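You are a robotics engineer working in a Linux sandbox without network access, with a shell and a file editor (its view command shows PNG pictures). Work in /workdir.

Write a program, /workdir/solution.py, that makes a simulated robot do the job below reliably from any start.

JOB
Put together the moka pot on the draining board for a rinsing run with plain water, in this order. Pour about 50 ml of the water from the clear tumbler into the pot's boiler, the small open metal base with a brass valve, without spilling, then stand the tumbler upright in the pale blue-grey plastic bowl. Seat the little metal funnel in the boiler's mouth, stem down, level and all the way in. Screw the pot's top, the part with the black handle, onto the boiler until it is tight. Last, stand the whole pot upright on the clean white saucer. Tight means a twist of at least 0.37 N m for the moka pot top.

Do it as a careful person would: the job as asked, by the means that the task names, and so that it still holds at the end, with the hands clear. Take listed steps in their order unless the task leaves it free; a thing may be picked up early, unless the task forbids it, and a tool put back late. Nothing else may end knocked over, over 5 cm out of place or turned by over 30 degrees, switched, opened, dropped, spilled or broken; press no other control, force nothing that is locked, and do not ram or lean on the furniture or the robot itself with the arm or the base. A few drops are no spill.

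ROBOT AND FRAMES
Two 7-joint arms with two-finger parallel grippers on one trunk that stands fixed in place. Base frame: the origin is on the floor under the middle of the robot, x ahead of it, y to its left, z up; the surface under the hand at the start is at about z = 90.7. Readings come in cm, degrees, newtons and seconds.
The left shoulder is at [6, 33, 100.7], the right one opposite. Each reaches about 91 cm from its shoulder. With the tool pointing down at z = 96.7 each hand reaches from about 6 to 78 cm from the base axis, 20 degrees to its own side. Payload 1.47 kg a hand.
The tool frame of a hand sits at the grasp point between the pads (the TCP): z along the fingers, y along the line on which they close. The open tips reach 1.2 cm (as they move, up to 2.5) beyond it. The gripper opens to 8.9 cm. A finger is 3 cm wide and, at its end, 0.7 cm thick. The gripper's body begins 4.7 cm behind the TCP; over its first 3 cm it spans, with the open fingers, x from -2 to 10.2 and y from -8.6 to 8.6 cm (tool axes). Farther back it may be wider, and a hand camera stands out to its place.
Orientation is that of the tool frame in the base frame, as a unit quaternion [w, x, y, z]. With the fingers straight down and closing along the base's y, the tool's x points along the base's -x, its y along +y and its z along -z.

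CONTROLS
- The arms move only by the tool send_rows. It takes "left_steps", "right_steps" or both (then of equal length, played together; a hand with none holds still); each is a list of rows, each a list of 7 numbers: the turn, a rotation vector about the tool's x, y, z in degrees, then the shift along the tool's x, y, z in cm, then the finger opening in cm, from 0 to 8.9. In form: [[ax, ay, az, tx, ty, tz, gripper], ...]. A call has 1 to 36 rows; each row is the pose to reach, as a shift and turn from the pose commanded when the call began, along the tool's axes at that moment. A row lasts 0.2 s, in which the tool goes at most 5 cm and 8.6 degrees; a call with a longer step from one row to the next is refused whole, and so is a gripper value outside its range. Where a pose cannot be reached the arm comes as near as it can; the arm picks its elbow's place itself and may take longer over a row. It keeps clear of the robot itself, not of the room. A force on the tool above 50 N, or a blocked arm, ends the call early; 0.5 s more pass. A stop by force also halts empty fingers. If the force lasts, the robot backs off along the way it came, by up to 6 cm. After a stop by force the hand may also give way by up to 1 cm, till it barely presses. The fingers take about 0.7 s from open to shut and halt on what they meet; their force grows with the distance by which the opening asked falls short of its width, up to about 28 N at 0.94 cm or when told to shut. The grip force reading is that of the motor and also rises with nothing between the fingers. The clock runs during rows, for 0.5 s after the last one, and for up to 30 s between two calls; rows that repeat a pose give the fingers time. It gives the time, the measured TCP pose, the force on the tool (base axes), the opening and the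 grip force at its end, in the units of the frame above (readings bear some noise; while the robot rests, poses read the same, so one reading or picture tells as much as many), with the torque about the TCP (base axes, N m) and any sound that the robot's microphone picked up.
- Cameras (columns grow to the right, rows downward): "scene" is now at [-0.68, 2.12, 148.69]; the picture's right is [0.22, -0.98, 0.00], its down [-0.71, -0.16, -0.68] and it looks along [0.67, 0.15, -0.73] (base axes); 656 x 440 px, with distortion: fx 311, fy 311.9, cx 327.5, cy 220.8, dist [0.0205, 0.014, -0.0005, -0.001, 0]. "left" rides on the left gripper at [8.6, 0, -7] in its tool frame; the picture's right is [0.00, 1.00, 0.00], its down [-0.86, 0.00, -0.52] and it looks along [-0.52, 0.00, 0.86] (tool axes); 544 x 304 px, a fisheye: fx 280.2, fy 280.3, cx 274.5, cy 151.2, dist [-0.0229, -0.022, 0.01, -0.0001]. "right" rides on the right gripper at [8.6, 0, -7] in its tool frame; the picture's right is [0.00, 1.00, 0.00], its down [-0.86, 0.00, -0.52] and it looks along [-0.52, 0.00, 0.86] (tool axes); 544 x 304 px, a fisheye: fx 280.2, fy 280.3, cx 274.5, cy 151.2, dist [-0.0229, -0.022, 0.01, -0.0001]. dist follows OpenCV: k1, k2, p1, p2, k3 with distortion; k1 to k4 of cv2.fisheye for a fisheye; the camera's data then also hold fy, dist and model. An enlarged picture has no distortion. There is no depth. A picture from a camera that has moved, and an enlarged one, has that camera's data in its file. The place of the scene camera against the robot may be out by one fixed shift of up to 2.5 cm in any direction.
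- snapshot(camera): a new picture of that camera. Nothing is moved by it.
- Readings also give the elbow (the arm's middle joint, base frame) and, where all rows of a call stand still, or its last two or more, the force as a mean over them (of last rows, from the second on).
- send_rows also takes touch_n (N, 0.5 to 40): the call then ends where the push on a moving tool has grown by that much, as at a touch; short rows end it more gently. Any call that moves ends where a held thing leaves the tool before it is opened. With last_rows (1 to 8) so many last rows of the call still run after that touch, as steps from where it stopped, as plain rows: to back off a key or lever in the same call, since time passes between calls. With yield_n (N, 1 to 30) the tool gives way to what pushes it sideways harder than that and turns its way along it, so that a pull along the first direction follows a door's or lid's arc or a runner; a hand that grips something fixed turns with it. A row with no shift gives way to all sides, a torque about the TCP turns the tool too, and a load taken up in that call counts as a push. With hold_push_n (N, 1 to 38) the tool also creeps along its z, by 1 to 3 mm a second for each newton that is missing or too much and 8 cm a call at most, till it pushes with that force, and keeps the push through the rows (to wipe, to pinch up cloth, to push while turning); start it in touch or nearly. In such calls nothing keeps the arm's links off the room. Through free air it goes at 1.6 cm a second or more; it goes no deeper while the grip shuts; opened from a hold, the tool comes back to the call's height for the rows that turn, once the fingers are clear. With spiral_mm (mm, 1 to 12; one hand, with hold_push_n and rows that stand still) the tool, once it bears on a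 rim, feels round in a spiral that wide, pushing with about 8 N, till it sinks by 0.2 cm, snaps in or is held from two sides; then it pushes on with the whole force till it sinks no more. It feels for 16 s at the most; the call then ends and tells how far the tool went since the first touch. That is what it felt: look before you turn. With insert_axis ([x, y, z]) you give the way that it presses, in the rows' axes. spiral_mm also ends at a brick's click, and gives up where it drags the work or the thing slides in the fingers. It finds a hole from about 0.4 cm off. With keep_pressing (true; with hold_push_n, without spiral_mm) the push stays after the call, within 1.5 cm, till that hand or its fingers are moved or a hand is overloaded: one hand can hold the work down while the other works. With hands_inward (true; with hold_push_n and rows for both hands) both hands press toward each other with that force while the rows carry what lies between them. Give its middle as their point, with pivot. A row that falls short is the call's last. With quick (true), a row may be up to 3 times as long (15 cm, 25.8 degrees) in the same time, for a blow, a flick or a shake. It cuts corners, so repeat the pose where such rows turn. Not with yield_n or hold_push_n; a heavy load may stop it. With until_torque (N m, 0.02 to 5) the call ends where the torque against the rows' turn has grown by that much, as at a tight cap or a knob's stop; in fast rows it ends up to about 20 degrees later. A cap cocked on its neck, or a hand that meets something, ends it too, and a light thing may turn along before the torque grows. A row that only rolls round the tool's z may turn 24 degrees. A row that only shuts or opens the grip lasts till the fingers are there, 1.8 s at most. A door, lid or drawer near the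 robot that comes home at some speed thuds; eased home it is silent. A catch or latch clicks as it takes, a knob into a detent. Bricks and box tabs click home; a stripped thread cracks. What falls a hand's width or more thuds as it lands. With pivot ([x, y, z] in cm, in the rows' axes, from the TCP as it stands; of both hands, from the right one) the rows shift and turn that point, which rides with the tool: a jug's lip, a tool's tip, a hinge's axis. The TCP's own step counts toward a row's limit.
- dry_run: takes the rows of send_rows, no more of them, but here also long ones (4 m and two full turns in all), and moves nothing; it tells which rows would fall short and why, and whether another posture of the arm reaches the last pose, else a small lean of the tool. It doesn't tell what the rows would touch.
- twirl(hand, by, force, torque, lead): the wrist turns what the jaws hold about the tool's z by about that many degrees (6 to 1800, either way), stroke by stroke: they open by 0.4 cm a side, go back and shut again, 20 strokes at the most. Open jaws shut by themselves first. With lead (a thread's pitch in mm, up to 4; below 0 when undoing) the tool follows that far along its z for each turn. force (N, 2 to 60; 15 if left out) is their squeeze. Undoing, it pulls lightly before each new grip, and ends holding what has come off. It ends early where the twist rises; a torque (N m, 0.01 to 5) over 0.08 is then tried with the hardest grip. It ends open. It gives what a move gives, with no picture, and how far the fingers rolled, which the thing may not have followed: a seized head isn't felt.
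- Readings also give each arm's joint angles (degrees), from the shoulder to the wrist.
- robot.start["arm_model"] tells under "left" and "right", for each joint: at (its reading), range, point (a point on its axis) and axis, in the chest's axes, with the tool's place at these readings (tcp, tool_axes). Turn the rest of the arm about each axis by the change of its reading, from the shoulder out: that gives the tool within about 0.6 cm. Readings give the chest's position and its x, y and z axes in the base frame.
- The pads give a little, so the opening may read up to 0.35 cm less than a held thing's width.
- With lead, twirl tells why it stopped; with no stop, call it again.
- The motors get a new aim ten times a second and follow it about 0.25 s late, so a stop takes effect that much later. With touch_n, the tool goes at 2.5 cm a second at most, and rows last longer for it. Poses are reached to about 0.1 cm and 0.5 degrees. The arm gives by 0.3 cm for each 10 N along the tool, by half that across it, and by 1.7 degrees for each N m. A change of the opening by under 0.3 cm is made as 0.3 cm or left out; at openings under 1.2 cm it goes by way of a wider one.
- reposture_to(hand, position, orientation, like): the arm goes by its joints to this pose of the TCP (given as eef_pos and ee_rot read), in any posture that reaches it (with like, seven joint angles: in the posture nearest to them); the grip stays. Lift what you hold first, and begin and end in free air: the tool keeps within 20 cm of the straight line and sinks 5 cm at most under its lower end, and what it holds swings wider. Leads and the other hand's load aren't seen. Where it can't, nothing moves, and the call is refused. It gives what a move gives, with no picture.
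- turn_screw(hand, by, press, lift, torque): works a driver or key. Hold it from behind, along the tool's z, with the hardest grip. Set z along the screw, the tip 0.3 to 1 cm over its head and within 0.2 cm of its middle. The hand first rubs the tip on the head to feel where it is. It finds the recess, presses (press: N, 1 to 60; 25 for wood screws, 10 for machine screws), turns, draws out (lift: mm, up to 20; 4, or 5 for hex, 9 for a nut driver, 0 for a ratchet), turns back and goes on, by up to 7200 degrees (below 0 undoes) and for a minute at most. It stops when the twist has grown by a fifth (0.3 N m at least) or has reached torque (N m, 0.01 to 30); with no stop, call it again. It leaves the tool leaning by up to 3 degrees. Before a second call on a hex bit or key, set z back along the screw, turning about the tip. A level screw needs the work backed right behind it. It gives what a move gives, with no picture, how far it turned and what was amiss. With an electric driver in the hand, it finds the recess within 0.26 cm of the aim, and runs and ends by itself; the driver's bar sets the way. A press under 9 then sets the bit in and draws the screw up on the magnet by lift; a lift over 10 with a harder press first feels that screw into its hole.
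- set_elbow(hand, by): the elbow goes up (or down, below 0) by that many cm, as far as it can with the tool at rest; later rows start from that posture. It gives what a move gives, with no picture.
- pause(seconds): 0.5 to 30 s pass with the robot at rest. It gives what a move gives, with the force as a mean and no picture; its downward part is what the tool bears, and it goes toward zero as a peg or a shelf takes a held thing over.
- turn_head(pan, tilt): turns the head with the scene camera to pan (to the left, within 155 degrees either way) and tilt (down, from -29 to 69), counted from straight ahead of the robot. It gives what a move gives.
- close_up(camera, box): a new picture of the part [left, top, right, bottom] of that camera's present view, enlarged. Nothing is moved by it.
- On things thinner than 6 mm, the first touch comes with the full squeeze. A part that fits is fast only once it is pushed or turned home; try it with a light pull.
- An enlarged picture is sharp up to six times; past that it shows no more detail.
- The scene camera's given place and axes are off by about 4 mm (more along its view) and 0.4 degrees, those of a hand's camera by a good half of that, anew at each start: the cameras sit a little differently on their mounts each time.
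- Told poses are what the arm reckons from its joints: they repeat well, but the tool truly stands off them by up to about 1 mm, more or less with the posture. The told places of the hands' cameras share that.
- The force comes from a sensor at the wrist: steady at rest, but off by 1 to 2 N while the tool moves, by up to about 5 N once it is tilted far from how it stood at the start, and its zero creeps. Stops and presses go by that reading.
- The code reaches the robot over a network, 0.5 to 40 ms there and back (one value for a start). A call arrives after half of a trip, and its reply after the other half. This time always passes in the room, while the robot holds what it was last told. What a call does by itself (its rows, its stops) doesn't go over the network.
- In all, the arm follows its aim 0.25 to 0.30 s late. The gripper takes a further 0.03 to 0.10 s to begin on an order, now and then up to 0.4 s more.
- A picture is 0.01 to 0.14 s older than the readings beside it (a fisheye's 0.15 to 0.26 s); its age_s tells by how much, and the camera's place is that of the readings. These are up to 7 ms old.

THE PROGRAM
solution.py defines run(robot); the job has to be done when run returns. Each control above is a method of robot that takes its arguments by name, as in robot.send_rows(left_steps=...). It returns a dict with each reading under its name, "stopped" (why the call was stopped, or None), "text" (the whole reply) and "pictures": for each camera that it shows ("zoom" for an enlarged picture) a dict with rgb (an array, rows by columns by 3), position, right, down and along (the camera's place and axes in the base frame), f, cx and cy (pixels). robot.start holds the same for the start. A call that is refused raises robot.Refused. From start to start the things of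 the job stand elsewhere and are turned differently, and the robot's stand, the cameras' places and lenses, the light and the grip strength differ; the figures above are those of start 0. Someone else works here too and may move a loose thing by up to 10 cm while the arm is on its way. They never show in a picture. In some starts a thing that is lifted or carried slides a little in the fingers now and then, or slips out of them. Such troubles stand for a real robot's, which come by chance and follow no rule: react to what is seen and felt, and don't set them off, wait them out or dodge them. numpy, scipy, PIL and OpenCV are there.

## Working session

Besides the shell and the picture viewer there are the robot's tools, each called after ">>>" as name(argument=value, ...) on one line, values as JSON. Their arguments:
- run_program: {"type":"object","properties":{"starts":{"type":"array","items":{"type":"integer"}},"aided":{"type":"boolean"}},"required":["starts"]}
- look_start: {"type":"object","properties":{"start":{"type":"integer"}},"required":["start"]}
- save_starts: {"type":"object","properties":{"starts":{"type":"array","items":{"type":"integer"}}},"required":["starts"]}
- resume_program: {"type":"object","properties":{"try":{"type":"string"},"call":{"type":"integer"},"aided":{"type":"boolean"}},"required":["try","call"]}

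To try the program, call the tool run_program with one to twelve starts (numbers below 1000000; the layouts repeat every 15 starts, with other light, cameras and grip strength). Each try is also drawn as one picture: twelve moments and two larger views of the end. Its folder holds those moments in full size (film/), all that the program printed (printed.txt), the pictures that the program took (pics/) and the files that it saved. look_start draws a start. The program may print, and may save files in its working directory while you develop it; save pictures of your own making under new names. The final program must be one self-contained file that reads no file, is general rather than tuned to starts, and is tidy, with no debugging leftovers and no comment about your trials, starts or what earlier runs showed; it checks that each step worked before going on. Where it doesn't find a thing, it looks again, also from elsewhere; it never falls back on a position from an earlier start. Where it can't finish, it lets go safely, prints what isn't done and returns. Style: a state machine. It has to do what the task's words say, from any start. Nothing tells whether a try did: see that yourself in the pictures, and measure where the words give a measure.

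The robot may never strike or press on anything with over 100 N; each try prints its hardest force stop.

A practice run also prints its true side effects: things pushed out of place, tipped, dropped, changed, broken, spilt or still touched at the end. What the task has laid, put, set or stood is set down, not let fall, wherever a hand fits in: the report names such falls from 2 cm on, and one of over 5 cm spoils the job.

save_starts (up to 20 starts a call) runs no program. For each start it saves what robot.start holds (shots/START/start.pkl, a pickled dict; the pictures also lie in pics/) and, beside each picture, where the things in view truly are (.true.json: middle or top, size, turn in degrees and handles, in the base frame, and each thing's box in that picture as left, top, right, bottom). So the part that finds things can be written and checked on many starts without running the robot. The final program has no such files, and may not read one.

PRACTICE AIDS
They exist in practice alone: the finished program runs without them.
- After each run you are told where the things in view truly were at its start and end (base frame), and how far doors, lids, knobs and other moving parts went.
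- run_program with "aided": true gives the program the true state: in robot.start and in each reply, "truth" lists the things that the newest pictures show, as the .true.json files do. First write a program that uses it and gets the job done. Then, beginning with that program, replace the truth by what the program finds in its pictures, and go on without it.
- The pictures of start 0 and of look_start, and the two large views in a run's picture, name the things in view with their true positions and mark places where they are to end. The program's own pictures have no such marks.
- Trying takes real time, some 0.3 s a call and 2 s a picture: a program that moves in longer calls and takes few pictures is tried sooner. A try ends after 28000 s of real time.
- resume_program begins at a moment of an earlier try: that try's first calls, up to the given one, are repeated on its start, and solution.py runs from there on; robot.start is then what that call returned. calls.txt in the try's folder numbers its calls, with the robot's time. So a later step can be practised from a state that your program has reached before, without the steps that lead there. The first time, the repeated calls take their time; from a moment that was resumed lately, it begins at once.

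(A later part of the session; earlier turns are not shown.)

View /tmp/m0.png

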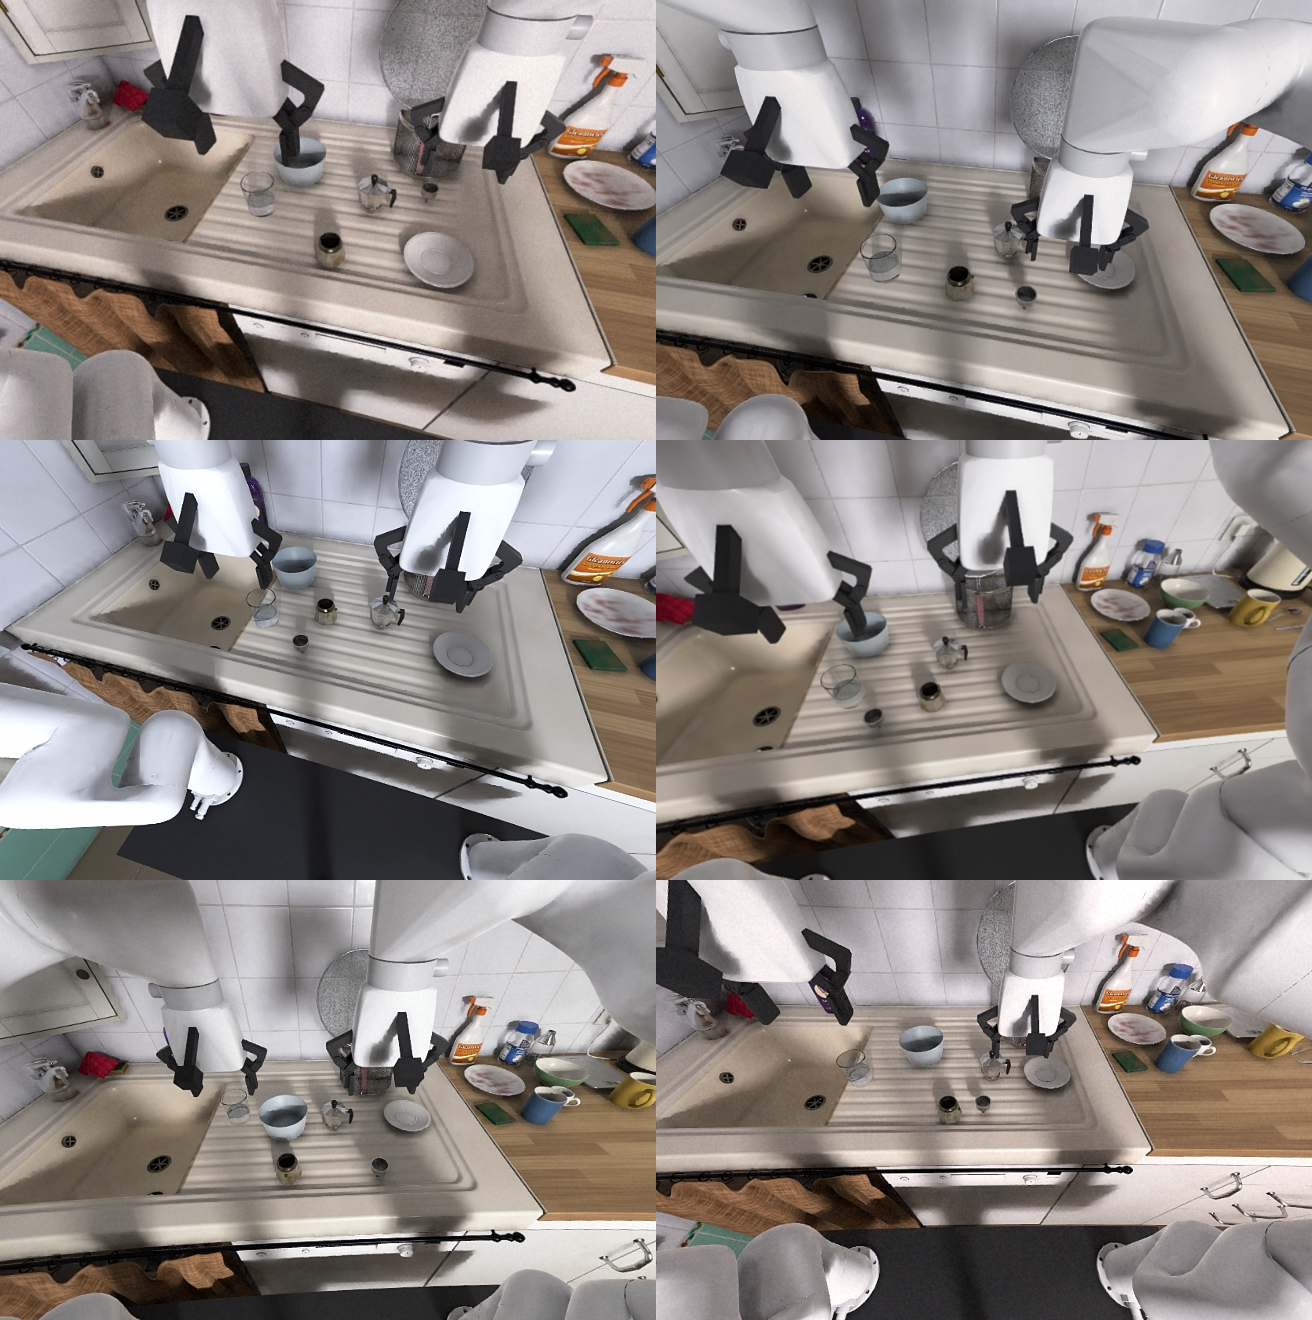

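View /tmp/m1.png

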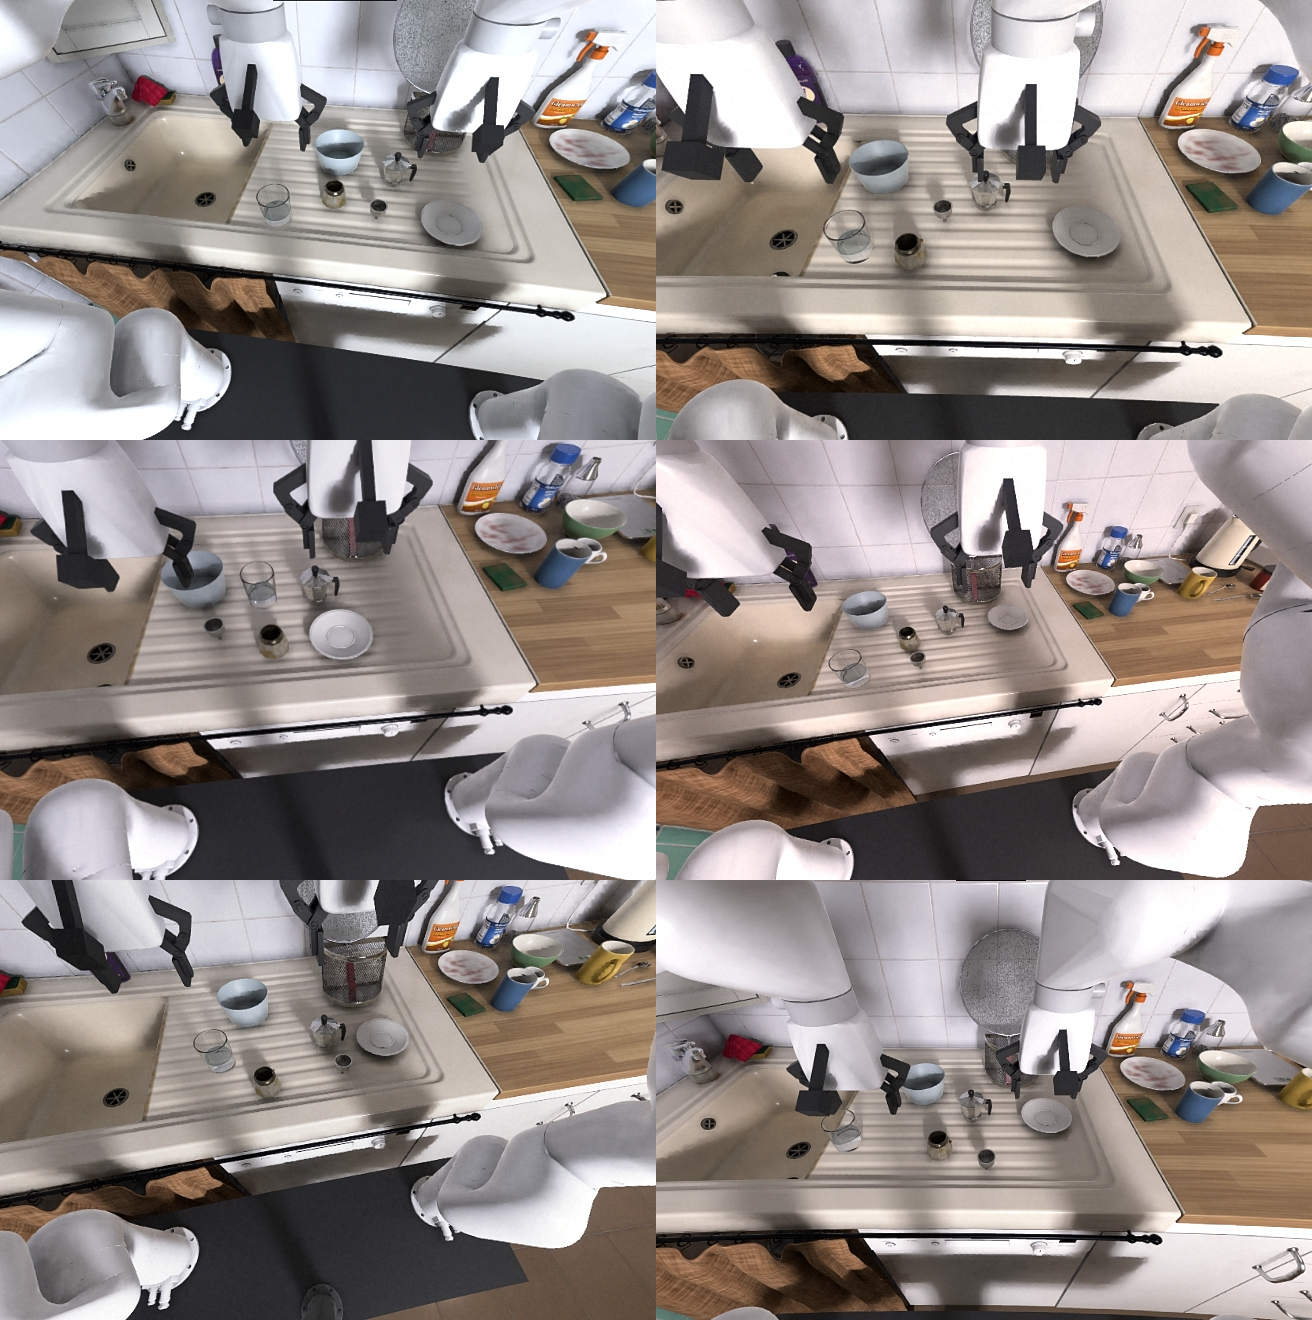

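View /tmp/m2.png

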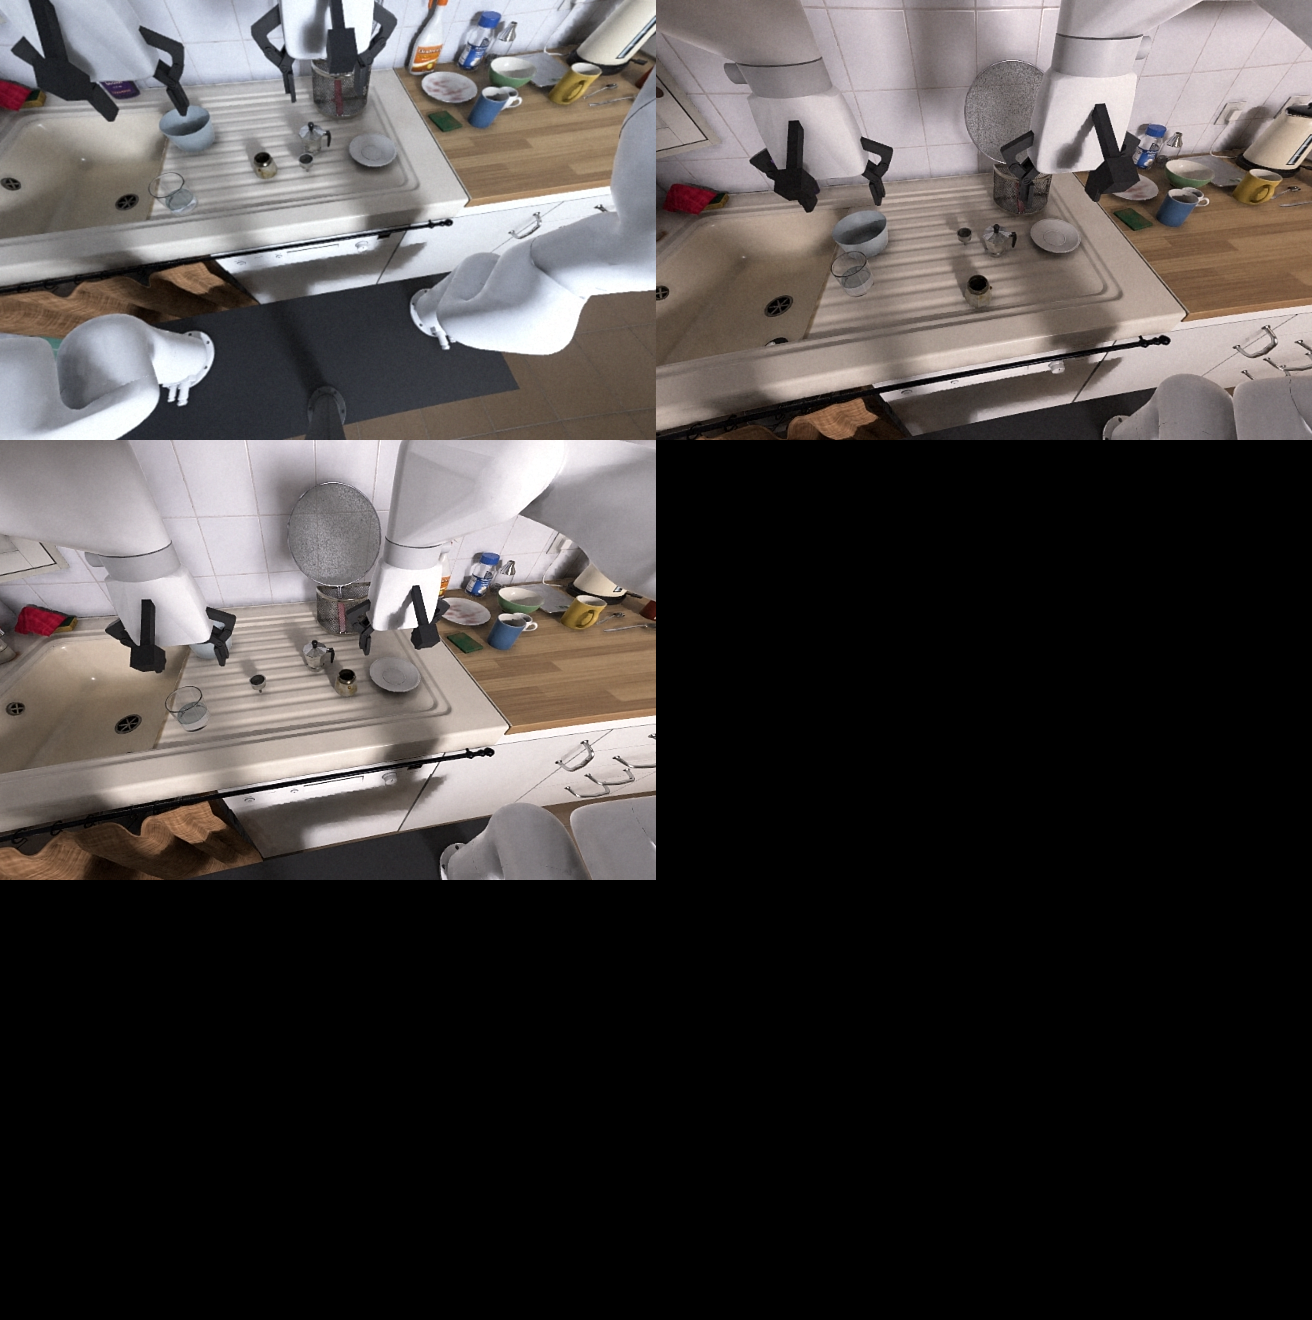

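```bash
mkdir -p /workdir/dev && cd /workdir && cat > dev/base.py <<'EOF'
import math, time, pickle
import numpy as np
import cv2
from scipy.spatial.transform import Rotation as Rot

def quat_mat(q):
    return Rot.from_quat([q[1], q[2], q[3], q[0]]).as_matrix()
def mat_quat(R):
    x, y, z, w = Rot.from_matrix(R).as_quat()
    return [float(w), float(x), float(y), float(z)]
def rot(axis, deg):
    a = np.asarray(axis, float)
    return Rot.from_rotvec(a / np.linalg.norm(a) * math.radians(deg)).as_matrix()
DOWN = np.diag([-1., 1., -1.])
def tool(yaw=0, pitch=0):
    """pitch>0: fingers lean toward the heading `yaw`, camera below/behind"""
    return rot([0, 0, 1], yaw) @ rot([0, 1, 0], -pitch) @ DOWN

class Bot:
    def __init__(s, robot):
        s.r = robot; s.last = robot.start
        s.grip = {h: min(8.9, robot.start[h + '_opening'] + .02) for h in ('left', 'right')}
        s.truth = {}
        s.note(robot.start)
    def note(s, rep):
        if 'left_eef_pos' in rep: s.last = rep
        for t in rep.get('truth', []) or []:
            s.truth[t['name']] = t
        return rep
    def pose(s, h):
        return np.array(s.last[h + '_eef_pos'], float), quat_mat(s.last[h + '_ee_rot'])
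    def rows(s, h, p, R, g=None, v=4.0, w=8.0):
        p0, R0 = s.pose(h)
        d = R0.T @ (np.asarray(p, float) - p0)
        rv = np.degrees(Rot.from_matrix(R0.T @ R).as_rotvec())
        n = max(1, math.ceil(np.linalg.norm(d) / v), math.ceil(np.linalg.norm(rv) / w))
        g = s.grip[h] if g is None else g
        s.grip[h] = g
        return [[*map(float, rv * k / n), *map(float, d * k / n), float(g)] for k in range(1, n + 1)]
    def move(s, h, p, R, g=None, v=4.0, w=8.0, **kw):
        while True:
            rows = s.rows(h, p, R, g, v, w)
            rep = s.note(s.r.send_rows(**{h + '_steps': rows[:36]}, **kw))
            if len(rows) <= 36 or rep['stopped']: return rep
    def show(s, tag=''):
        print('##', tag); print(s.last['text'])
EOF
cat > dev/e1.py <<'EOF'
def run(robot):
    b = Bot(robot)
    print(dir(robot))
    T = dict(b.truth)
    t0=time.time()
    rep = b.move('left', [25, 45, 130], tool(0)); print(rep['text'], rep.keys(), rep['pictures'].keys(), time.time()-t0)
    rep = b.move('right', [25, -45, 130], tool(0)); print(rep['text'], time.time()-t0)
    rep = b.note(robot.turn_head(pan=3, tilt=47)); print(rep['text'], rep['pictures'].keys(), time.time()-t0)
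    rep = b.note(robot.snapshot(camera='scene')); print(rep['text'], rep.keys(), time.time()-t0)
    for t in rep['truth']:
        print(t)
        if 'box' in t and 'ring' not in t['name'] and 'lid' not in t['name']:
            l, tp, r, bt = t['box']; cx=(l+r)/2; cy=(tp+bt)/2
            z = robot.close_up(camera='scene', box=[cx-54, cy-36, cx+54, cy+36])
            p = z['pictures']['zoom']
            print(z['text'], {k:(v if k!='rgb' else v.shape) for k,v in p.items()}, time.time()-t0)
    T = dict(b.truth)
    for name, h in (('moka pot boiler','left'),('tumbler','left'),('moka pot top','right'),('moka pot funnel','right')):
        c = np.array(T[name]['centre'])
        rep = b.move(h, [c[0]-4, c[1], 110], tool(0)); print(rep['text'])
        rep = b.note(robot.snapshot(camera=h))
        for t in rep['truth']:
            if t['name']==name:
                l, tp, r, bt = t['box']; cx=(l+r)/2; cy=(tp+bt)/2
                z = robot.close_up(camera=h, box=[cx-80, cy-70, cx+80, cy+70])
                p = z['pictures']['zoom']
                print(z['text'], {k:(v if k!='rgb' else v.shape) for k,v in p.items()}, time.time()-t0)
        if name=='tumbler': b.move('left', [25, 45, 130], tool(0))
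EOF
cat dev/base.py dev/e1.py > solution.py
```

```text
(no output)
```

>>> run_program(starts=[0], aided=true)

```text
start 0: the program crashed; ended at 9 s after 6 calls; force stops 0; side effects: none; picture: runs/002_start0/film.png
truly, at the start (base frame, cm): tumbler middle [54.1, 30.7, 95.0], turned -146.0 degrees; moka pot boiler middle [42.8, 10.3, 93.3], turned 144.0 degrees; moka pot funnel middle [65.7, -11.3, 93.2], turned -2.0 degrees; moka boiler top [42.8, 10.2, 90.9], turned 144.0 degrees; saucer middle [45.9, -13.5, 91.7], turned -151.0 degrees; moka pot lid middle [61.0, 3.1, 98.3], turned to -0.0 degrees (shut 0.0, open 110.0); moka pot top middle [61.0, 1.8, 94.0], turned -90.0 degrees
truly, at the end (base frame, cm): tumbler middle [54.1, 30.7, 95.0], turned -146.0 degrees; moka pot boiler middle [42.8, 10.3, 93.3], turned 144.0 degrees; moka pot funnel middle [65.7, -11.3, 93.2], turned -2.0 degrees; moka boiler top [42.8, 10.2, 90.9], turned 144.0 degrees; saucer middle [45.9, -13.5, 91.7], turned -151.0 degrees; moka pot lid middle [61.0, 3.1, 98.3], turned to -0.0 degrees (shut 0.0, open 110.0); moka pot top middle [61.0, 1.8, 94.0], turned -90.0 degrees; dishwasher start key middle [30.4, 13.7, 73.5], slid to -0.0 (shut 0.0, open 0.2); small plastic bowl middle [70.3, 24.6, 94.2], turned 112.0 degrees; thirteenth curtain ring middle [28.2, 38.8, 83.7], slid to -0.0 (shut 0.0, open 55.2); dishwasher power key middle [30.4, 25.8, 72.9], slid to -0.0 (shut 0.0, open 0.2); twelfth curtain ring middle [28.2, 43.9, 83.7], slid to 0.0 (shut 0.0, open 50.9)
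truly, parts that move: moka pot lid turns from 0 (shut) to 110 (open) degrees: -0 at the start, -0 to -0 on the way, -0 at the end; dishwasher start key slides from 0 (shut) to 2 (open) mm: -0 at the start, -0 to -0 on the way, -0 at the end; thirteenth curtain ring slides from 0 (shut) to 552 (open) mm: -0 at the start, -0 to -0 on the way, -0 at the end; dishwasher power key slides from 0 (shut) to 2 (open) mm: -0 at the start, -0 to -0 on the way, -0 at the end; twelfth curtain ring slides from 0 (shut) to 509 (open) mm: 0 at the start, 0 to 0 on the way, 0 at the end
[0.05, -0.06, 0.01]
left_opening: 8.88
left_grip_force: 0.0
left_joint angles: [62.4, -45.7, -27.2, 79.7, -29.7, 138.6, -160.5]
left_elbow: [-0.1, 49.82, 124.5]
right_eef_pos: [25.04, -44.97, 130.0]
right_ee_rot: [0.001, 0.0, 1.0, 0.0]
right_contact_force: [-0.1, -0.2, 0.1]
right_torque: [0.04, -0.02, 0.0]
right_opening: 8.88
right_grip_force: 0.0
right_joint angles: [60.3, -44.9, -27.4, 80.0, -28.9, 137.7, -162.1]
right_elbow: [-0.5, -49.29, 124.8]
chest position: [0.01, 0.0, 100.69]
chest axes: [[1.0, 0.0, 0.0], [0.0, 1.0, 0.0], [0.0, 0.0, 1.0]]
head pan, tilt: [3.1, 47.1] dict_keys([]) 6.381191968917847
taken dict_keys(['stopped', 'text', 'taken', 'truth', 'pictures']) 8.495113134384155
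{'name': 'tumbler', 'centre': [54.1, 30.7, 95.0], 'size': [8.0, 7.8, 9.2], 'yaw': -146.0, 'tilt': 0, 'foot_top_z': [90.4, 99.6]}
{'name': 'moka pot boiler', 'centre': [42.8, 10.3, 93.3], 'size': [6.9, 7.0, 5.5], 'yaw': 144.0, 'tilt': 0, 'foot_top_z': [90.5, 96.1]}
{'name': 'moka pot funnel', 'centre': [65.7, -11.3, 93.2], 'size': [4.7, 4.5, 5.1], 'yaw': -2.0, 'tilt': 0, 'foot_top_z': [90.7, 95.8]}
{'name': 'moka boiler', 'top': [42.8, 10.2, 90.9], 'size': [4.6, 4.6], 'yaw': 144.0}
{'name': 'saucer', 'centre': [45.9, -13.5, 91.7], 'size': [15.0, 14.8, 2.0], 'yaw': -151.0, 'tilt': 0, 'foot_top_z': [90.6, 92.8]}
time_s: 8.6
left_eef_pos: [38.82, 10.37, 109.99]
left_ee_rot: [-0.001, -0.001, 1.0, 0.001]
left_contact_force: [-0.1, 0.0, 0.6]
left_torque: [0.0, -0.03, -0.01]
left_opening: 8.88
left_grip_force: 0.1
left_joint angles: [71.1, -17.9, -30.2, 110.5, -8.9, 85.2, -137.0]
left_elbow: [7.01, 38.29, 130.0]
right_eef_pos: [25.02, -44.93, 130.01]
right_ee_rot: [0.001, 0.0, 1.0, -0.001]
right_contact_force: [0.0, 0.1, 0.0]
right_torque: [-0.01, 0.0, -0.01]
right_opening: 8.88
right_grip_force: 0.1
right_joint angles: [60.3, -44.9, -27.4, 80.0, -28.9, 137.7, -162.1]
right_elbow: [-0.5, -49.29, 124.8]
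left joints allow a turn about the tool's z of: [40.0, -320.0]
chest position: [0.01, 0.01, 100.69]
chest axes: [[1.0, 0.0, 0.0], [0.0, 1.0, -0.0001], [0.0, 0.0001, 1.0]]
head pan, tilt: [3.1, 47.1]
Traceback (most recent call last):
  File "solution.py", line 70, in run
    l, tp, r, bt = t['box']; cx=(l+r)/2; cy=(tp+bt)/2
                   ~^^^^^^^
KeyError: 'box'
```

```bash
cd /workdir; ls -R runs/002_start0; cat runs/002_start0/calls.txt; head -60 runs/002_start0/printed.txt
```

```text
runs/002_start0:
calls.txt
film
film.png
pics
printed.txt
solution.py

runs/002_start0/film:
00_0s.png
01_0s.png
02_6s.png
03_6s.png
04_6s.png
05_6s.png
06_6s.png
07_6s.png
08_6s.png
09_6s.png
10_9s.png
11_9s.png

runs/002_start0/pics:
000_left.json
000_left.png
000_right.json
000_right.png
000_scene.json
000_scene.png
005_scene.json
005_scene.png
007_left.json
007_left.png
1 2.2 s send_rows
2 4.7 s send_rows
3 5.8 s turn_head
4 5.8 s snapshot
5 8.6 s send_rows
6 8.6 s snapshot
['Refused', '__class__', '__delattr__', '__dict__', '__dir__', '__doc__', '__eq__', '__firstlineno__', '__format__', '__ge__', '__getattr__', '__getattribute__', '__getstate__', '__gt__', '__hash__', '__init__', '__init_subclass__', '__le__', '__lt__', '__module__', '__ne__', '__new__', '__reduce__', '__reduce_ex__', '__repr__', '__setattr__', '__sizeof__', '__static_attributes__', '__str__', '__subclasshook__', '__weakref__', '_answer', '_n', 'start']
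time_s: 2.2
left_eef_pos: [25.01, 44.98, 130.01]
left_ee_rot: [0.001, 0.0, 1.0, -0.003]
left_contact_force: [-0.2, -0.6, 0.3]
left_torque: [0.06, -0.04, 0.0]
left_opening: 8.88
left_grip_force: 0.1
left_joint angles: [62.4, -45.7, -27.4, 79.6, -29.5, 138.5, -160.5]
left_elbow: [-0.1, 49.82, 124.5]
right_eef_pos: [38.08, -9.18, 122.59]
right_ee_rot: [0.001, 0.0, 1.0, 0.0]
right_contact_force: [0.1, 0.0, 0.0]
right_torque: [0.0, 0.03, 0.0]
right_opening: 8.88
right_grip_force: 0.0
right_joint angles: [35.6, -7.2, 1.0, 81.3, 0.1, 105.8, -143.5]
right_elbow: [7.18, -31.99, 130.41]
left joints allow a turn about the tool's z of: [40.0, -360.0]
chest position: [0.02, -0.02, 100.69]
chest axes: [[1.0, 0.0, -0.0001], [0.0, 1.0, 0.0002], [0.0001, -0.0002, 1.0]]
head pan, tilt: [12.6, 47.1] dict_keys(['stopped', 'text', 'time_s', 'left_eef_pos', 'left_ee_rot', 'left_contact_force', 'left_torque', 'left_opening', 'left_grip_force', 'left_joint angles', 'left_elbow', 'right_eef_pos', 'right_ee_rot', 'right_contact_force', 'right_torque', 'right_opening', 'right_grip_force', 'right_joint angles', 'right_elbow', "left joints allow a turn about the tool's z of", 'chest position', 'chest axes', 'head pan, tilt', 'truth', 'pictures']) dict_keys([]) 2.4473023414611816
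time_s: 4.7
left_eef_pos: [24.99, 45.06, 129.99]
left_ee_rot: [0.001, -0.001, 1.0, -0.001]
left_contact_force: [-0.3, 0.0, 0.2]
left_torque: [0.01, -0.05, 0.0]
left_opening: 8.88
left_grip_force: 0.1
left_joint angles: [62.4, -45.7, -27.3, 79.7, -29.7, 138.6, -160.5]
left_elbow: [-0.1, 49.82, 124.5]
right_eef_pos: [25.04, -45.02, 129.98]
right_ee_rot: [0.001, 0.0, 1.0, 0.002]
right_contact_force: [0.2, 0.5, 0.1]
right_torque: [-0.06, 0.03, 0.0]
right_opening: 8.88
right_grip_force: 0.1
right_joint angles: [60.3, -45.0, -27.5, 80.0, -28.9, 137.6, -162.0]
right_elbow: [-0.5, -49.32, 124.69]
right joints allow a turn about the tool's z of: [360.0, -40.0]
chest position: [0.02, 0.01, 100.69]
chest axes: [[1.0, 0.0, 0.0], [0.0, 1.0, -0.0001], [0.0, 0.0001, 1.0]]
head pan, tilt: [12.6, 47.1] 5.186227798461914
time_s: 5.8
left_eef_pos: [24.98, 45.03, 130.0]
left_ee_rot: [0.001, 0.0, 1.0, -0.001]
left_contact_force: [-0.4, -0.3, 0.1]
left_torque: [0.05, -0.06, 0.01]
left_opening: 8.88
left_grip_force: 0.0
left_joint angles: [62.4, -45.7, -27.2, 79.7, -29.7, 138.6, -160.5]
left_elbow: [-0.1, 49.82, 124.5]
right_eef_pos: [25.04, -44.97, 130.0]
right_ee_rot: [0.001, 0.0, 1.0, 0.0]
right_contact_force: [-0.1, -0.2, 0.1]
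right_torque: [0.04, -0.02, 0.0]
right_opening: 8.88
right_grip_force: 0.0
right_joint angles: [60.3, -44.9, -27.4, 80.0, -28.9, 137.7, -162.1]
right_elbow: [-0.5, -49.29, 124.8]
```

```bash
cd /workdir && cat >> dev/base.py <<'EOF'

class Cam:
    def __init__(s, p):
        s.rgb = p.get('rgb'); s.pos = np.array(p['position'], float)
        M = np.array([p['right'], p['down'], p['along']], float)
        u, _, vt = np.linalg.svd(M); s.R = u @ vt
        s.fx = p['f']; s.fy = p.get('fy', p['f']); s.cx = p['cx']; s.cy = p['cy']
        s.dist = np.array(p['dist'], float) if p.get('dist') is not None else None
        s.model = p.get('model')
    def project(s, P):
        P = np.asarray(P, float); q = (P - s.pos) @ s.R.T
        x, y, z = q[..., 0], q[..., 1], q[..., 2]
        if s.model == 'fisheye':
            r = np.hypot(x, y) + 1e-12; th = np.arctan2(r, z); k = s.dist; t2 = th * th
            d = th * (1 + t2 * (k[0] + t2 * (k[1] + t2 * (k[2] + t2 * k[3])))) / r
            a, b = x * d, y * d
        else:
            a, b = x / z, y / z
            if s.model == 'radial':
                k1, k2, p1, p2, k3 = s.dist; r2 = a * a + b * b
                g = 1 + r2 * (k1 + r2 * (k2 + r2 * k3))
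                a, b = a * g + 2 * p1 * a * b + p2 * (r2 + 2 * a * a), b * g + p1 * (r2 + 2 * b * b) + 2 * p2 * a * b
        return np.stack([a * s.fx + s.cx, b * s.fy + s.cy], -1)
EOF
cat > dev/e1.py <<'EOF'
def run(robot):
    b = Bot(robot)
    T = dict(b.truth)
    t0=time.time()
    rep = b.move('left', [25, 45, 130], tool(0))
    rep = b.move('right', [25, -45, 130], tool(0))
    rep = b.note(robot.turn_head(pan=3, tilt=47))
    rep = b.note(robot.snapshot(camera='scene'))
    cam = Cam(rep['pictures']['scene'])
    for t in rep['truth']:
        print(t)
        if 'centre' in t and 'ring' not in t['name'] and 'lid' not in t['name'] and 'key' not in t['name']:
            cx, cy = cam.project(t['centre'])
            z = robot.close_up(camera='scene', box=[cx-40, cy-40, cx+40, cy+40])
            p = z['pictures']['zoom']
            print(z['text'], {k:(v if k!='rgb' else v.shape) for k,v in p.items()}, time.time()-t0)
    T = dict(b.truth)
    for name, h in (('moka pot boiler','left'),('tumbler','left'),('moka pot top','right'),('moka pot funnel','right')):
        c = np.array(T[name]['centre'])
        rep = b.move(h, [c[0]-4, c[1], 110], tool(0)); print(rep['text'])
        rep = b.note(robot.snapshot(camera=h))
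        cam = Cam(rep['pictures'][h])
        cx, cy = cam.project(c)
        z = robot.close_up(camera=h, box=[cx-80, cy-70, cx+80, cy+70])
        p = z['pictures']['zoom']
        print(z['text'], {k:(v if k!='rgb' else v.shape) for k,v in p.items()}, time.time()-t0)
        if name=='tumbler': b.move('left', [25, 45, 130], tool(0))
    for i in range(5):
        print(robot.pause(seconds=3)['text'])
EOF
cat dev/base.py dev/e1.py > solution.py
```

```text
(no output)
```

>>> run_program(starts=[0], aided=true)

```text
start 0: the program ran to its end; ended at 35 s after 26 calls; force stops 0; side effects: none; picture: runs/003_start0/film.png
truly, at the start (base frame, cm): tumbler middle [54.1, 30.7, 95.0], turned -146.0 degrees; moka pot boiler middle [42.8, 10.3, 93.3], turned 144.0 degrees; moka pot funnel middle [65.7, -11.3, 93.2], turned -2.0 degrees; moka boiler top [42.8, 10.2, 90.9], turned 144.0 degrees; saucer middle [45.9, -13.5, 91.7], turned -151.0 degrees; moka pot lid middle [61.0, 3.1, 98.3], turned to -0.0 degrees (shut 0.0, open 110.0); moka pot top middle [61.0, 1.8, 94.0], turned -90.0 degrees
truly, at the end (base frame, cm): tumbler middle [54.1, 30.7, 95.0], turned -146.0 degrees; moka pot boiler middle [42.8, 10.3, 93.3], turned 144.0 degrees; moka pot funnel middle [65.7, -11.3, 93.2], turned -2.0 degrees; moka boiler top [42.8, 10.2, 90.9], turned 144.0 degrees; saucer middle [45.9, -13.5, 91.7], turned -151.0 degrees; moka pot lid middle [61.0, 3.1, 98.3], turned to -0.0 degrees (shut 0.0, open 110.0); moka pot top middle [61.0, 1.8, 94.0], turned -90.0 degrees; mesh basket middle [80.0, -10.9, 98.3], turned -90.0 degrees; splatter screen middle [87.6, -8.7, 112.4], turned -90.0 degrees; small plastic bowl middle [70.3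, 24.6, 94.2], turned 112.0 degrees; worn scouring pad middle [62.2, -48.5, 92.6]
truly, parts that move: moka pot lid turns from 0 (shut) to 110 (open) degrees: -0 at the start, -0 to -0 on the way, -0 at the end; dishwasher start key slides from 0 (shut) to 2 (open) mm: -0 at the start, -0 to -0 on the way, -0 at the end; thirteenth curtain ring slides from 0 (shut) to 552 (open) mm: -0 at the start, -0 to -0 on the way, -0 at the end; dishwasher power key slides from 0 (shut) to 2 (open) mm: -0 at the start, -0 to -0 on the way, -0 at the end; twelfth curtain ring slides from 0 (shut) to 509 (open) mm: 0 at the start, 0 to 0 on the way, 0 at the end; eleventh curtain ring slides from 0 (shut) to 471 (open) mm: -0 at the start, -0 to -0 on the way, -0 at the end; tenth curtain ring slides from 0 (shut) to 397 (open) mm: -0 at the start, -0 to -0 on the way, -0 at the end
100.69]
chest axes: [[1.0, 0.0, 0.0], [0.0, 1.0, 0.0], [0.0, 0.0, 1.0]]
head pan, tilt: [3.1, 47.1]
time_s: 28.5
left_eef_pos: [24.9, 45.0, 129.88]
left_ee_rot: [0.002, 0.002, 1.0, 0.001]
left_contact_force: [-0.5, -0.2, 0.3]
left_mean force: [-0.41, -0.24, 0.35]
left_torque: [0.03, -0.09, 0.01]
left_opening: 8.88
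left_grip_force: 0.0
left_joint angles: [66.1, -47.4, -26.6, 79.9, -31.1, 139.9, -157.6]
left_elbow: [0.68, 50.79, 123.99]
right_eef_pos: [61.64, -11.22, 109.99]
right_ee_rot: [-0.001, -0.001, 1.0, 0.0]
right_contact_force: [-0.1, 0.0, 0.0]
right_mean force: [-0.05, 0.13, 0.11]
right_torque: [0.0, -0.02, 0.0]
right_opening: 8.88
right_grip_force: 0.1
right_joint angles: [46.2, 35.1, -45.9, 54.5, 24.6, 98.7, -170.2]
right_elbow: [22.41, -21.31, 122.59]
chest position: [0.01, 0.0, 100.69]
chest axes: [[1.0, 0.0, 0.0], [0.0, 1.0, 0.0], [0.0, 0.0, 1.0]]
head pan, tilt: [3.1, 47.1]
time_s: 32.0
left_eef_pos: [24.9, 45.0, 129.88]
left_ee_rot: [0.002, 0.002, 1.0, 0.001]
left_contact_force: [-0.6, -0.2, 0.4]
left_mean force: [-0.42, -0.22, 0.39]
left_torque: [0.03, -0.1, 0.0]
left_opening: 8.88
left_grip_force: 0.0
left_joint angles: [66.1, -47.4, -26.6, 79.9, -31.1, 139.9, -157.6]
left_elbow: [0.68, 50.79, 123.99]
right_eef_pos: [61.64, -11.22, 109.99]
right_ee_rot: [-0.001, -0.001, 1.0, 0.0]
right_contact_force: [-0.1, 0.2, 0.1]
right_mean force: [-0.04, 0.16, 0.13]
right_torque: [-0.03, -0.02, 0.0]
right_opening: 8.88
right_grip_force: 0.1
right_joint angles: [46.2, 35.1, -45.9, 54.5, 24.6, 98.7, -170.2]
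right_elbow: [22.41, -21.31, 122.59]
chest position: [0.01, 0.0, 100.69]
chest axes: [[1.0, 0.0, 0.0], [0.0, 1.0, 0.0], [0.0, 0.0, 1.0]]
head pan, tilt: [3.1, 47.1]
time_s: 35.5
left_eef_pos: [24.9, 45.0, 129.88]
left_ee_rot: [0.002, 0.002, 1.0, 0.001]
left_contact_force: [-0.4, -0.3, 0.4]
left_mean force: [-0.43, -0.2, 0.31]
left_torque: [0.04, -0.07, 0.0]
left_opening: 8.88
left_grip_force: 0.0
left_joint angles: [66.1, -47.4, -26.6, 79.9, -31.1, 139.9, -157.6]
left_elbow: [0.68, 50.79, 123.99]
right_eef_pos: [61.64, -11.23, 109.99]
right_ee_rot: [-0.001, -0.001, 1.0, 0.0]
right_contact_force: [-0.2, 0.3, 0.0]
right_mean force: [-0.03, 0.15, 0.13]
right_torque: [-0.04, -0.03, 0.0]
right_opening: 8.88
right_grip_force: 0.1
right_joint angles: [46.2, 35.1, -45.9, 54.5, 24.6, 98.7, -170.2]
right_elbow: [22.41, -21.31, 122.59]
chest position: [0.01, 0.0, 100.69]
chest axes: [[1.0, 0.0, 0.0], [0.0, 1.0, 0.0], [0.0, 0.0, 1.0]]
head pan, tilt: [3.1, 47.1]
```

```bash
cd /workdir; ls runs/003_start0/pics; grep -E "position'|name|mean" runs/003_start0/printed.txt; cat > dev/mont.py <<'EOF'
import sys
from PIL import Image, ImageDraw
def mont(files,out,cols=3,w=520):
    ims=[Image.open(f).convert('RGB') if isinstance(f,str) else f for f in files]
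    ims=[i.resize((w,int(i.height*w/i.width)),Image.LANCZOS) for i in ims]
    h=max(i.height for i in ims); rows=(len(ims)+cols-1)//cols
    M=Image.new('RGB',(w*cols,h*rows))
    for k,i in enumerate(ims):
        if isinstance(files[k],str): ImageDraw.Draw(i).text((3,3),'/'.join(files[k].split('/')[-3:]),fill=(255,255,0))
        M.paste(i,(w*(k%cols),h*(k//cols)))
    M.save(out)
if __name__=='__main__':
    mont(sys.argv[4:],sys.argv[1],int(sys.argv[2]),int(sys.argv[3]))
EOF
python3 dev/mont.py /tmp/a.png 3 520 $(ls runs/003_start0/pics/*zoom.png | head -6);python3 dev/mont.py /tmp/b.png 2 760 $(ls runs/003_start0/pics/*zoom.png | tail -4)
```

```text
000_left.json
000_left.png
000_right.json
000_right.png
000_scene.json
000_scene.png
005_scene.json
005_scene.png
006_zoom.json
006_zoom.png
007_zoom.json
007_zoom.png
008_zoom.json
008_zoom.png
009_zoom.json
009_zoom.png
011_left.json
011_left.png
012_zoom.json
012_zoom.png
014_left.json
014_left.png
015_zoom.json
015_zoom.png
019_right.json
019_right.png
020_zoom.json
020_zoom.png
023_right.json
023_right.png
024_zoom.json
024_zoom.png
{'name': 'tumbler', 'centre': [54.1, 30.7, 95.0], 'size': [8.0, 7.8, 9.2], 'yaw': -146.0, 'tilt': 0, 'foot_top_z': [90.4, 99.6]}
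5.58 times; it has an f, cx and cy of its own {'position': array([ -0.46,   0.52, 148.69]), 'right': array([ 0.0535, -0.9986,  0.    ]), 'down': array([-0.731 , -0.0391, -0.6813]), 'along': array([ 0.6803,  0.0364, -0.732 ]), 'f': 1734.7, 'cx': 935.7, 'cy': 322.2, 'age_s': 0.017, 'rgb': (444, 656, 3)} 11.334561586380005
{'name': 'moka pot boiler', 'centre': [42.8, 10.3, 93.3], 'size': [6.9, 7.0, 5.5], 'yaw': 144.0, 'tilt': 0, 'foot_top_z': [90.5, 96.1]}
5.57 times; it has an f, cx and cy of its own {'position': array([ -0.46,   0.52, 148.69]), 'right': array([ 0.0535, -0.9986,  0.    ]), 'down': array([-0.731 , -0.0391, -0.6813]), 'along': array([ 0.6803,  0.0364, -0.732 ]), 'f': 1731.2, 'cx': 511.1, 'cy': 80.8, 'age_s': 0.037, 'rgb': (444, 656, 3)} 12.091647386550903
{'name': 'moka pot funnel', 'centre': [65.7, -11.3, 93.2], 'size': [4.7, 4.5, 5.1], 'yaw': -2.0, 'tilt': 0, 'foot_top_z': [90.7, 95.8]}
5.57 times; it has an f, cx and cy of its own {'position': array([ -0.46,   0.52, 148.69]), 'right': array([ 0.0535, -0.9986,  0.    ]), 'down': array([-0.731 , -0.0391, -0.6813]), 'along': array([ 0.6803,  0.0364, -0.732 ]), 'f': 1732.9, 'cx': 16.1, 'cy': 426.9, 'age_s': 0.047, 'rgb': (444, 656, 3)} 13.035301685333252
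{'name': 'moka boiler', 'top': [42.8, 10.2, 90.9], 'size': [4.6, 4.6], 'yaw': 144.0}
{'name': 'saucer', 'centre': [45.9, -13.5, 91.7], 'size': [15.0, 14.8, 2.0], 'yaw': -151.0, 'tilt': 0, 'foot_top_z': [90.6, 92.8]}
5.57 times; it has an f, cx and cy of its own {'position': array([ -0.46,   0.52, 148.69]), 'right': array([ 0.0534, -0.9986,  0.    ]), 'down': array([-0.731 , -0.0391, -0.6813]), 'along': array([ 0.6803,  0.0364, -0.732 ]), 'f': 1731.2, 'cx': -63.8, 'cy': 91.3, 'age_s': 0.034, 'rgb': (444, 656, 3)} 13.791449785232544
3.18 times; it has an f, cx and cy of its own {'position': array([ 30.22,  10.35, 116.92]), 'right': array([-0.0019,  1.    ,  0.0013]), 'down': array([0.8561, 0.001 , 0.5169]), 'along': array([ 0.5169,  0.0021, -0.8561]), 'f': 892.0, 'cx': 276.5, 'cy': 325.2, 'age_s': 0.217, 'rgb': (544, 544, 3)} 21.62078356742859
3.21 times; it has an f, cx and cy of its own {'position': array([ 41.48,  30.67, 117.07]), 'right': array([1.e-04, 1.e+00, 2.e-04]), 'down': array([ 8.568e-01, -2.000e-04,  5.156e-01]), 'along': array([ 5.156e-01,  1.000e-04, -8.568e-01]), 'f': 898.4, 'cx': 270.7, 'cy': 293.7, 'age_s': 0.231, 'rgb': (544, 544, 3)} 28.507022857666016
3.19 times; it has an f, cx and cy of its own {'position': array([ 48.31,   1.76, 117.02]), 'right': array([ 4.0e-04,  1.0e+00, -1.6e-03]), 'down': array([8.543e-01, 5.000e-04, 5.198e-01]), 'along': array([ 0.5198, -0.0015, -0.8543]), 'f': 894.1, 'cx': 268.2, 'cy': 314.2, 'age_s': 0.221, 'rgb': (544, 544, 3)} 41.72637128829956
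3.18 times; it has an f, cx and cy of its own {'position': array([ 53.04, -11.18, 117.04]), 'right': array([-0.0035,  1.    ,  0.0012]), 'down': array([0.8566, 0.0023, 0.516 ]), 'along': array([ 0.516 ,  0.0029, -0.8566]), 'f': 892.0, 'cx': 279.9, 'cy': 325.0, 'age_s': 0.225, 'rgb': (544, 544, 3)} 45.82742881774902
left_mean force: [-0.34, -0.3, 0.39]
right_mean force: [-0.02, 0.07, 0.09]
left_mean force: [-0.38, -0.26, 0.37]
right_mean force: [-0.02, 0.1, 0.1]
left_mean force: [-0.41, -0.24, 0.35]
right_mean force: [-0.05, 0.13, 0.11]
left_mean force: [-0.42, -0.22, 0.39]
right_mean force: [-0.04, 0.16, 0.13]
left_mean force: [-0.43, -0.2, 0.31]
right_mean force: [-0.03, 0.15, 0.13]
```

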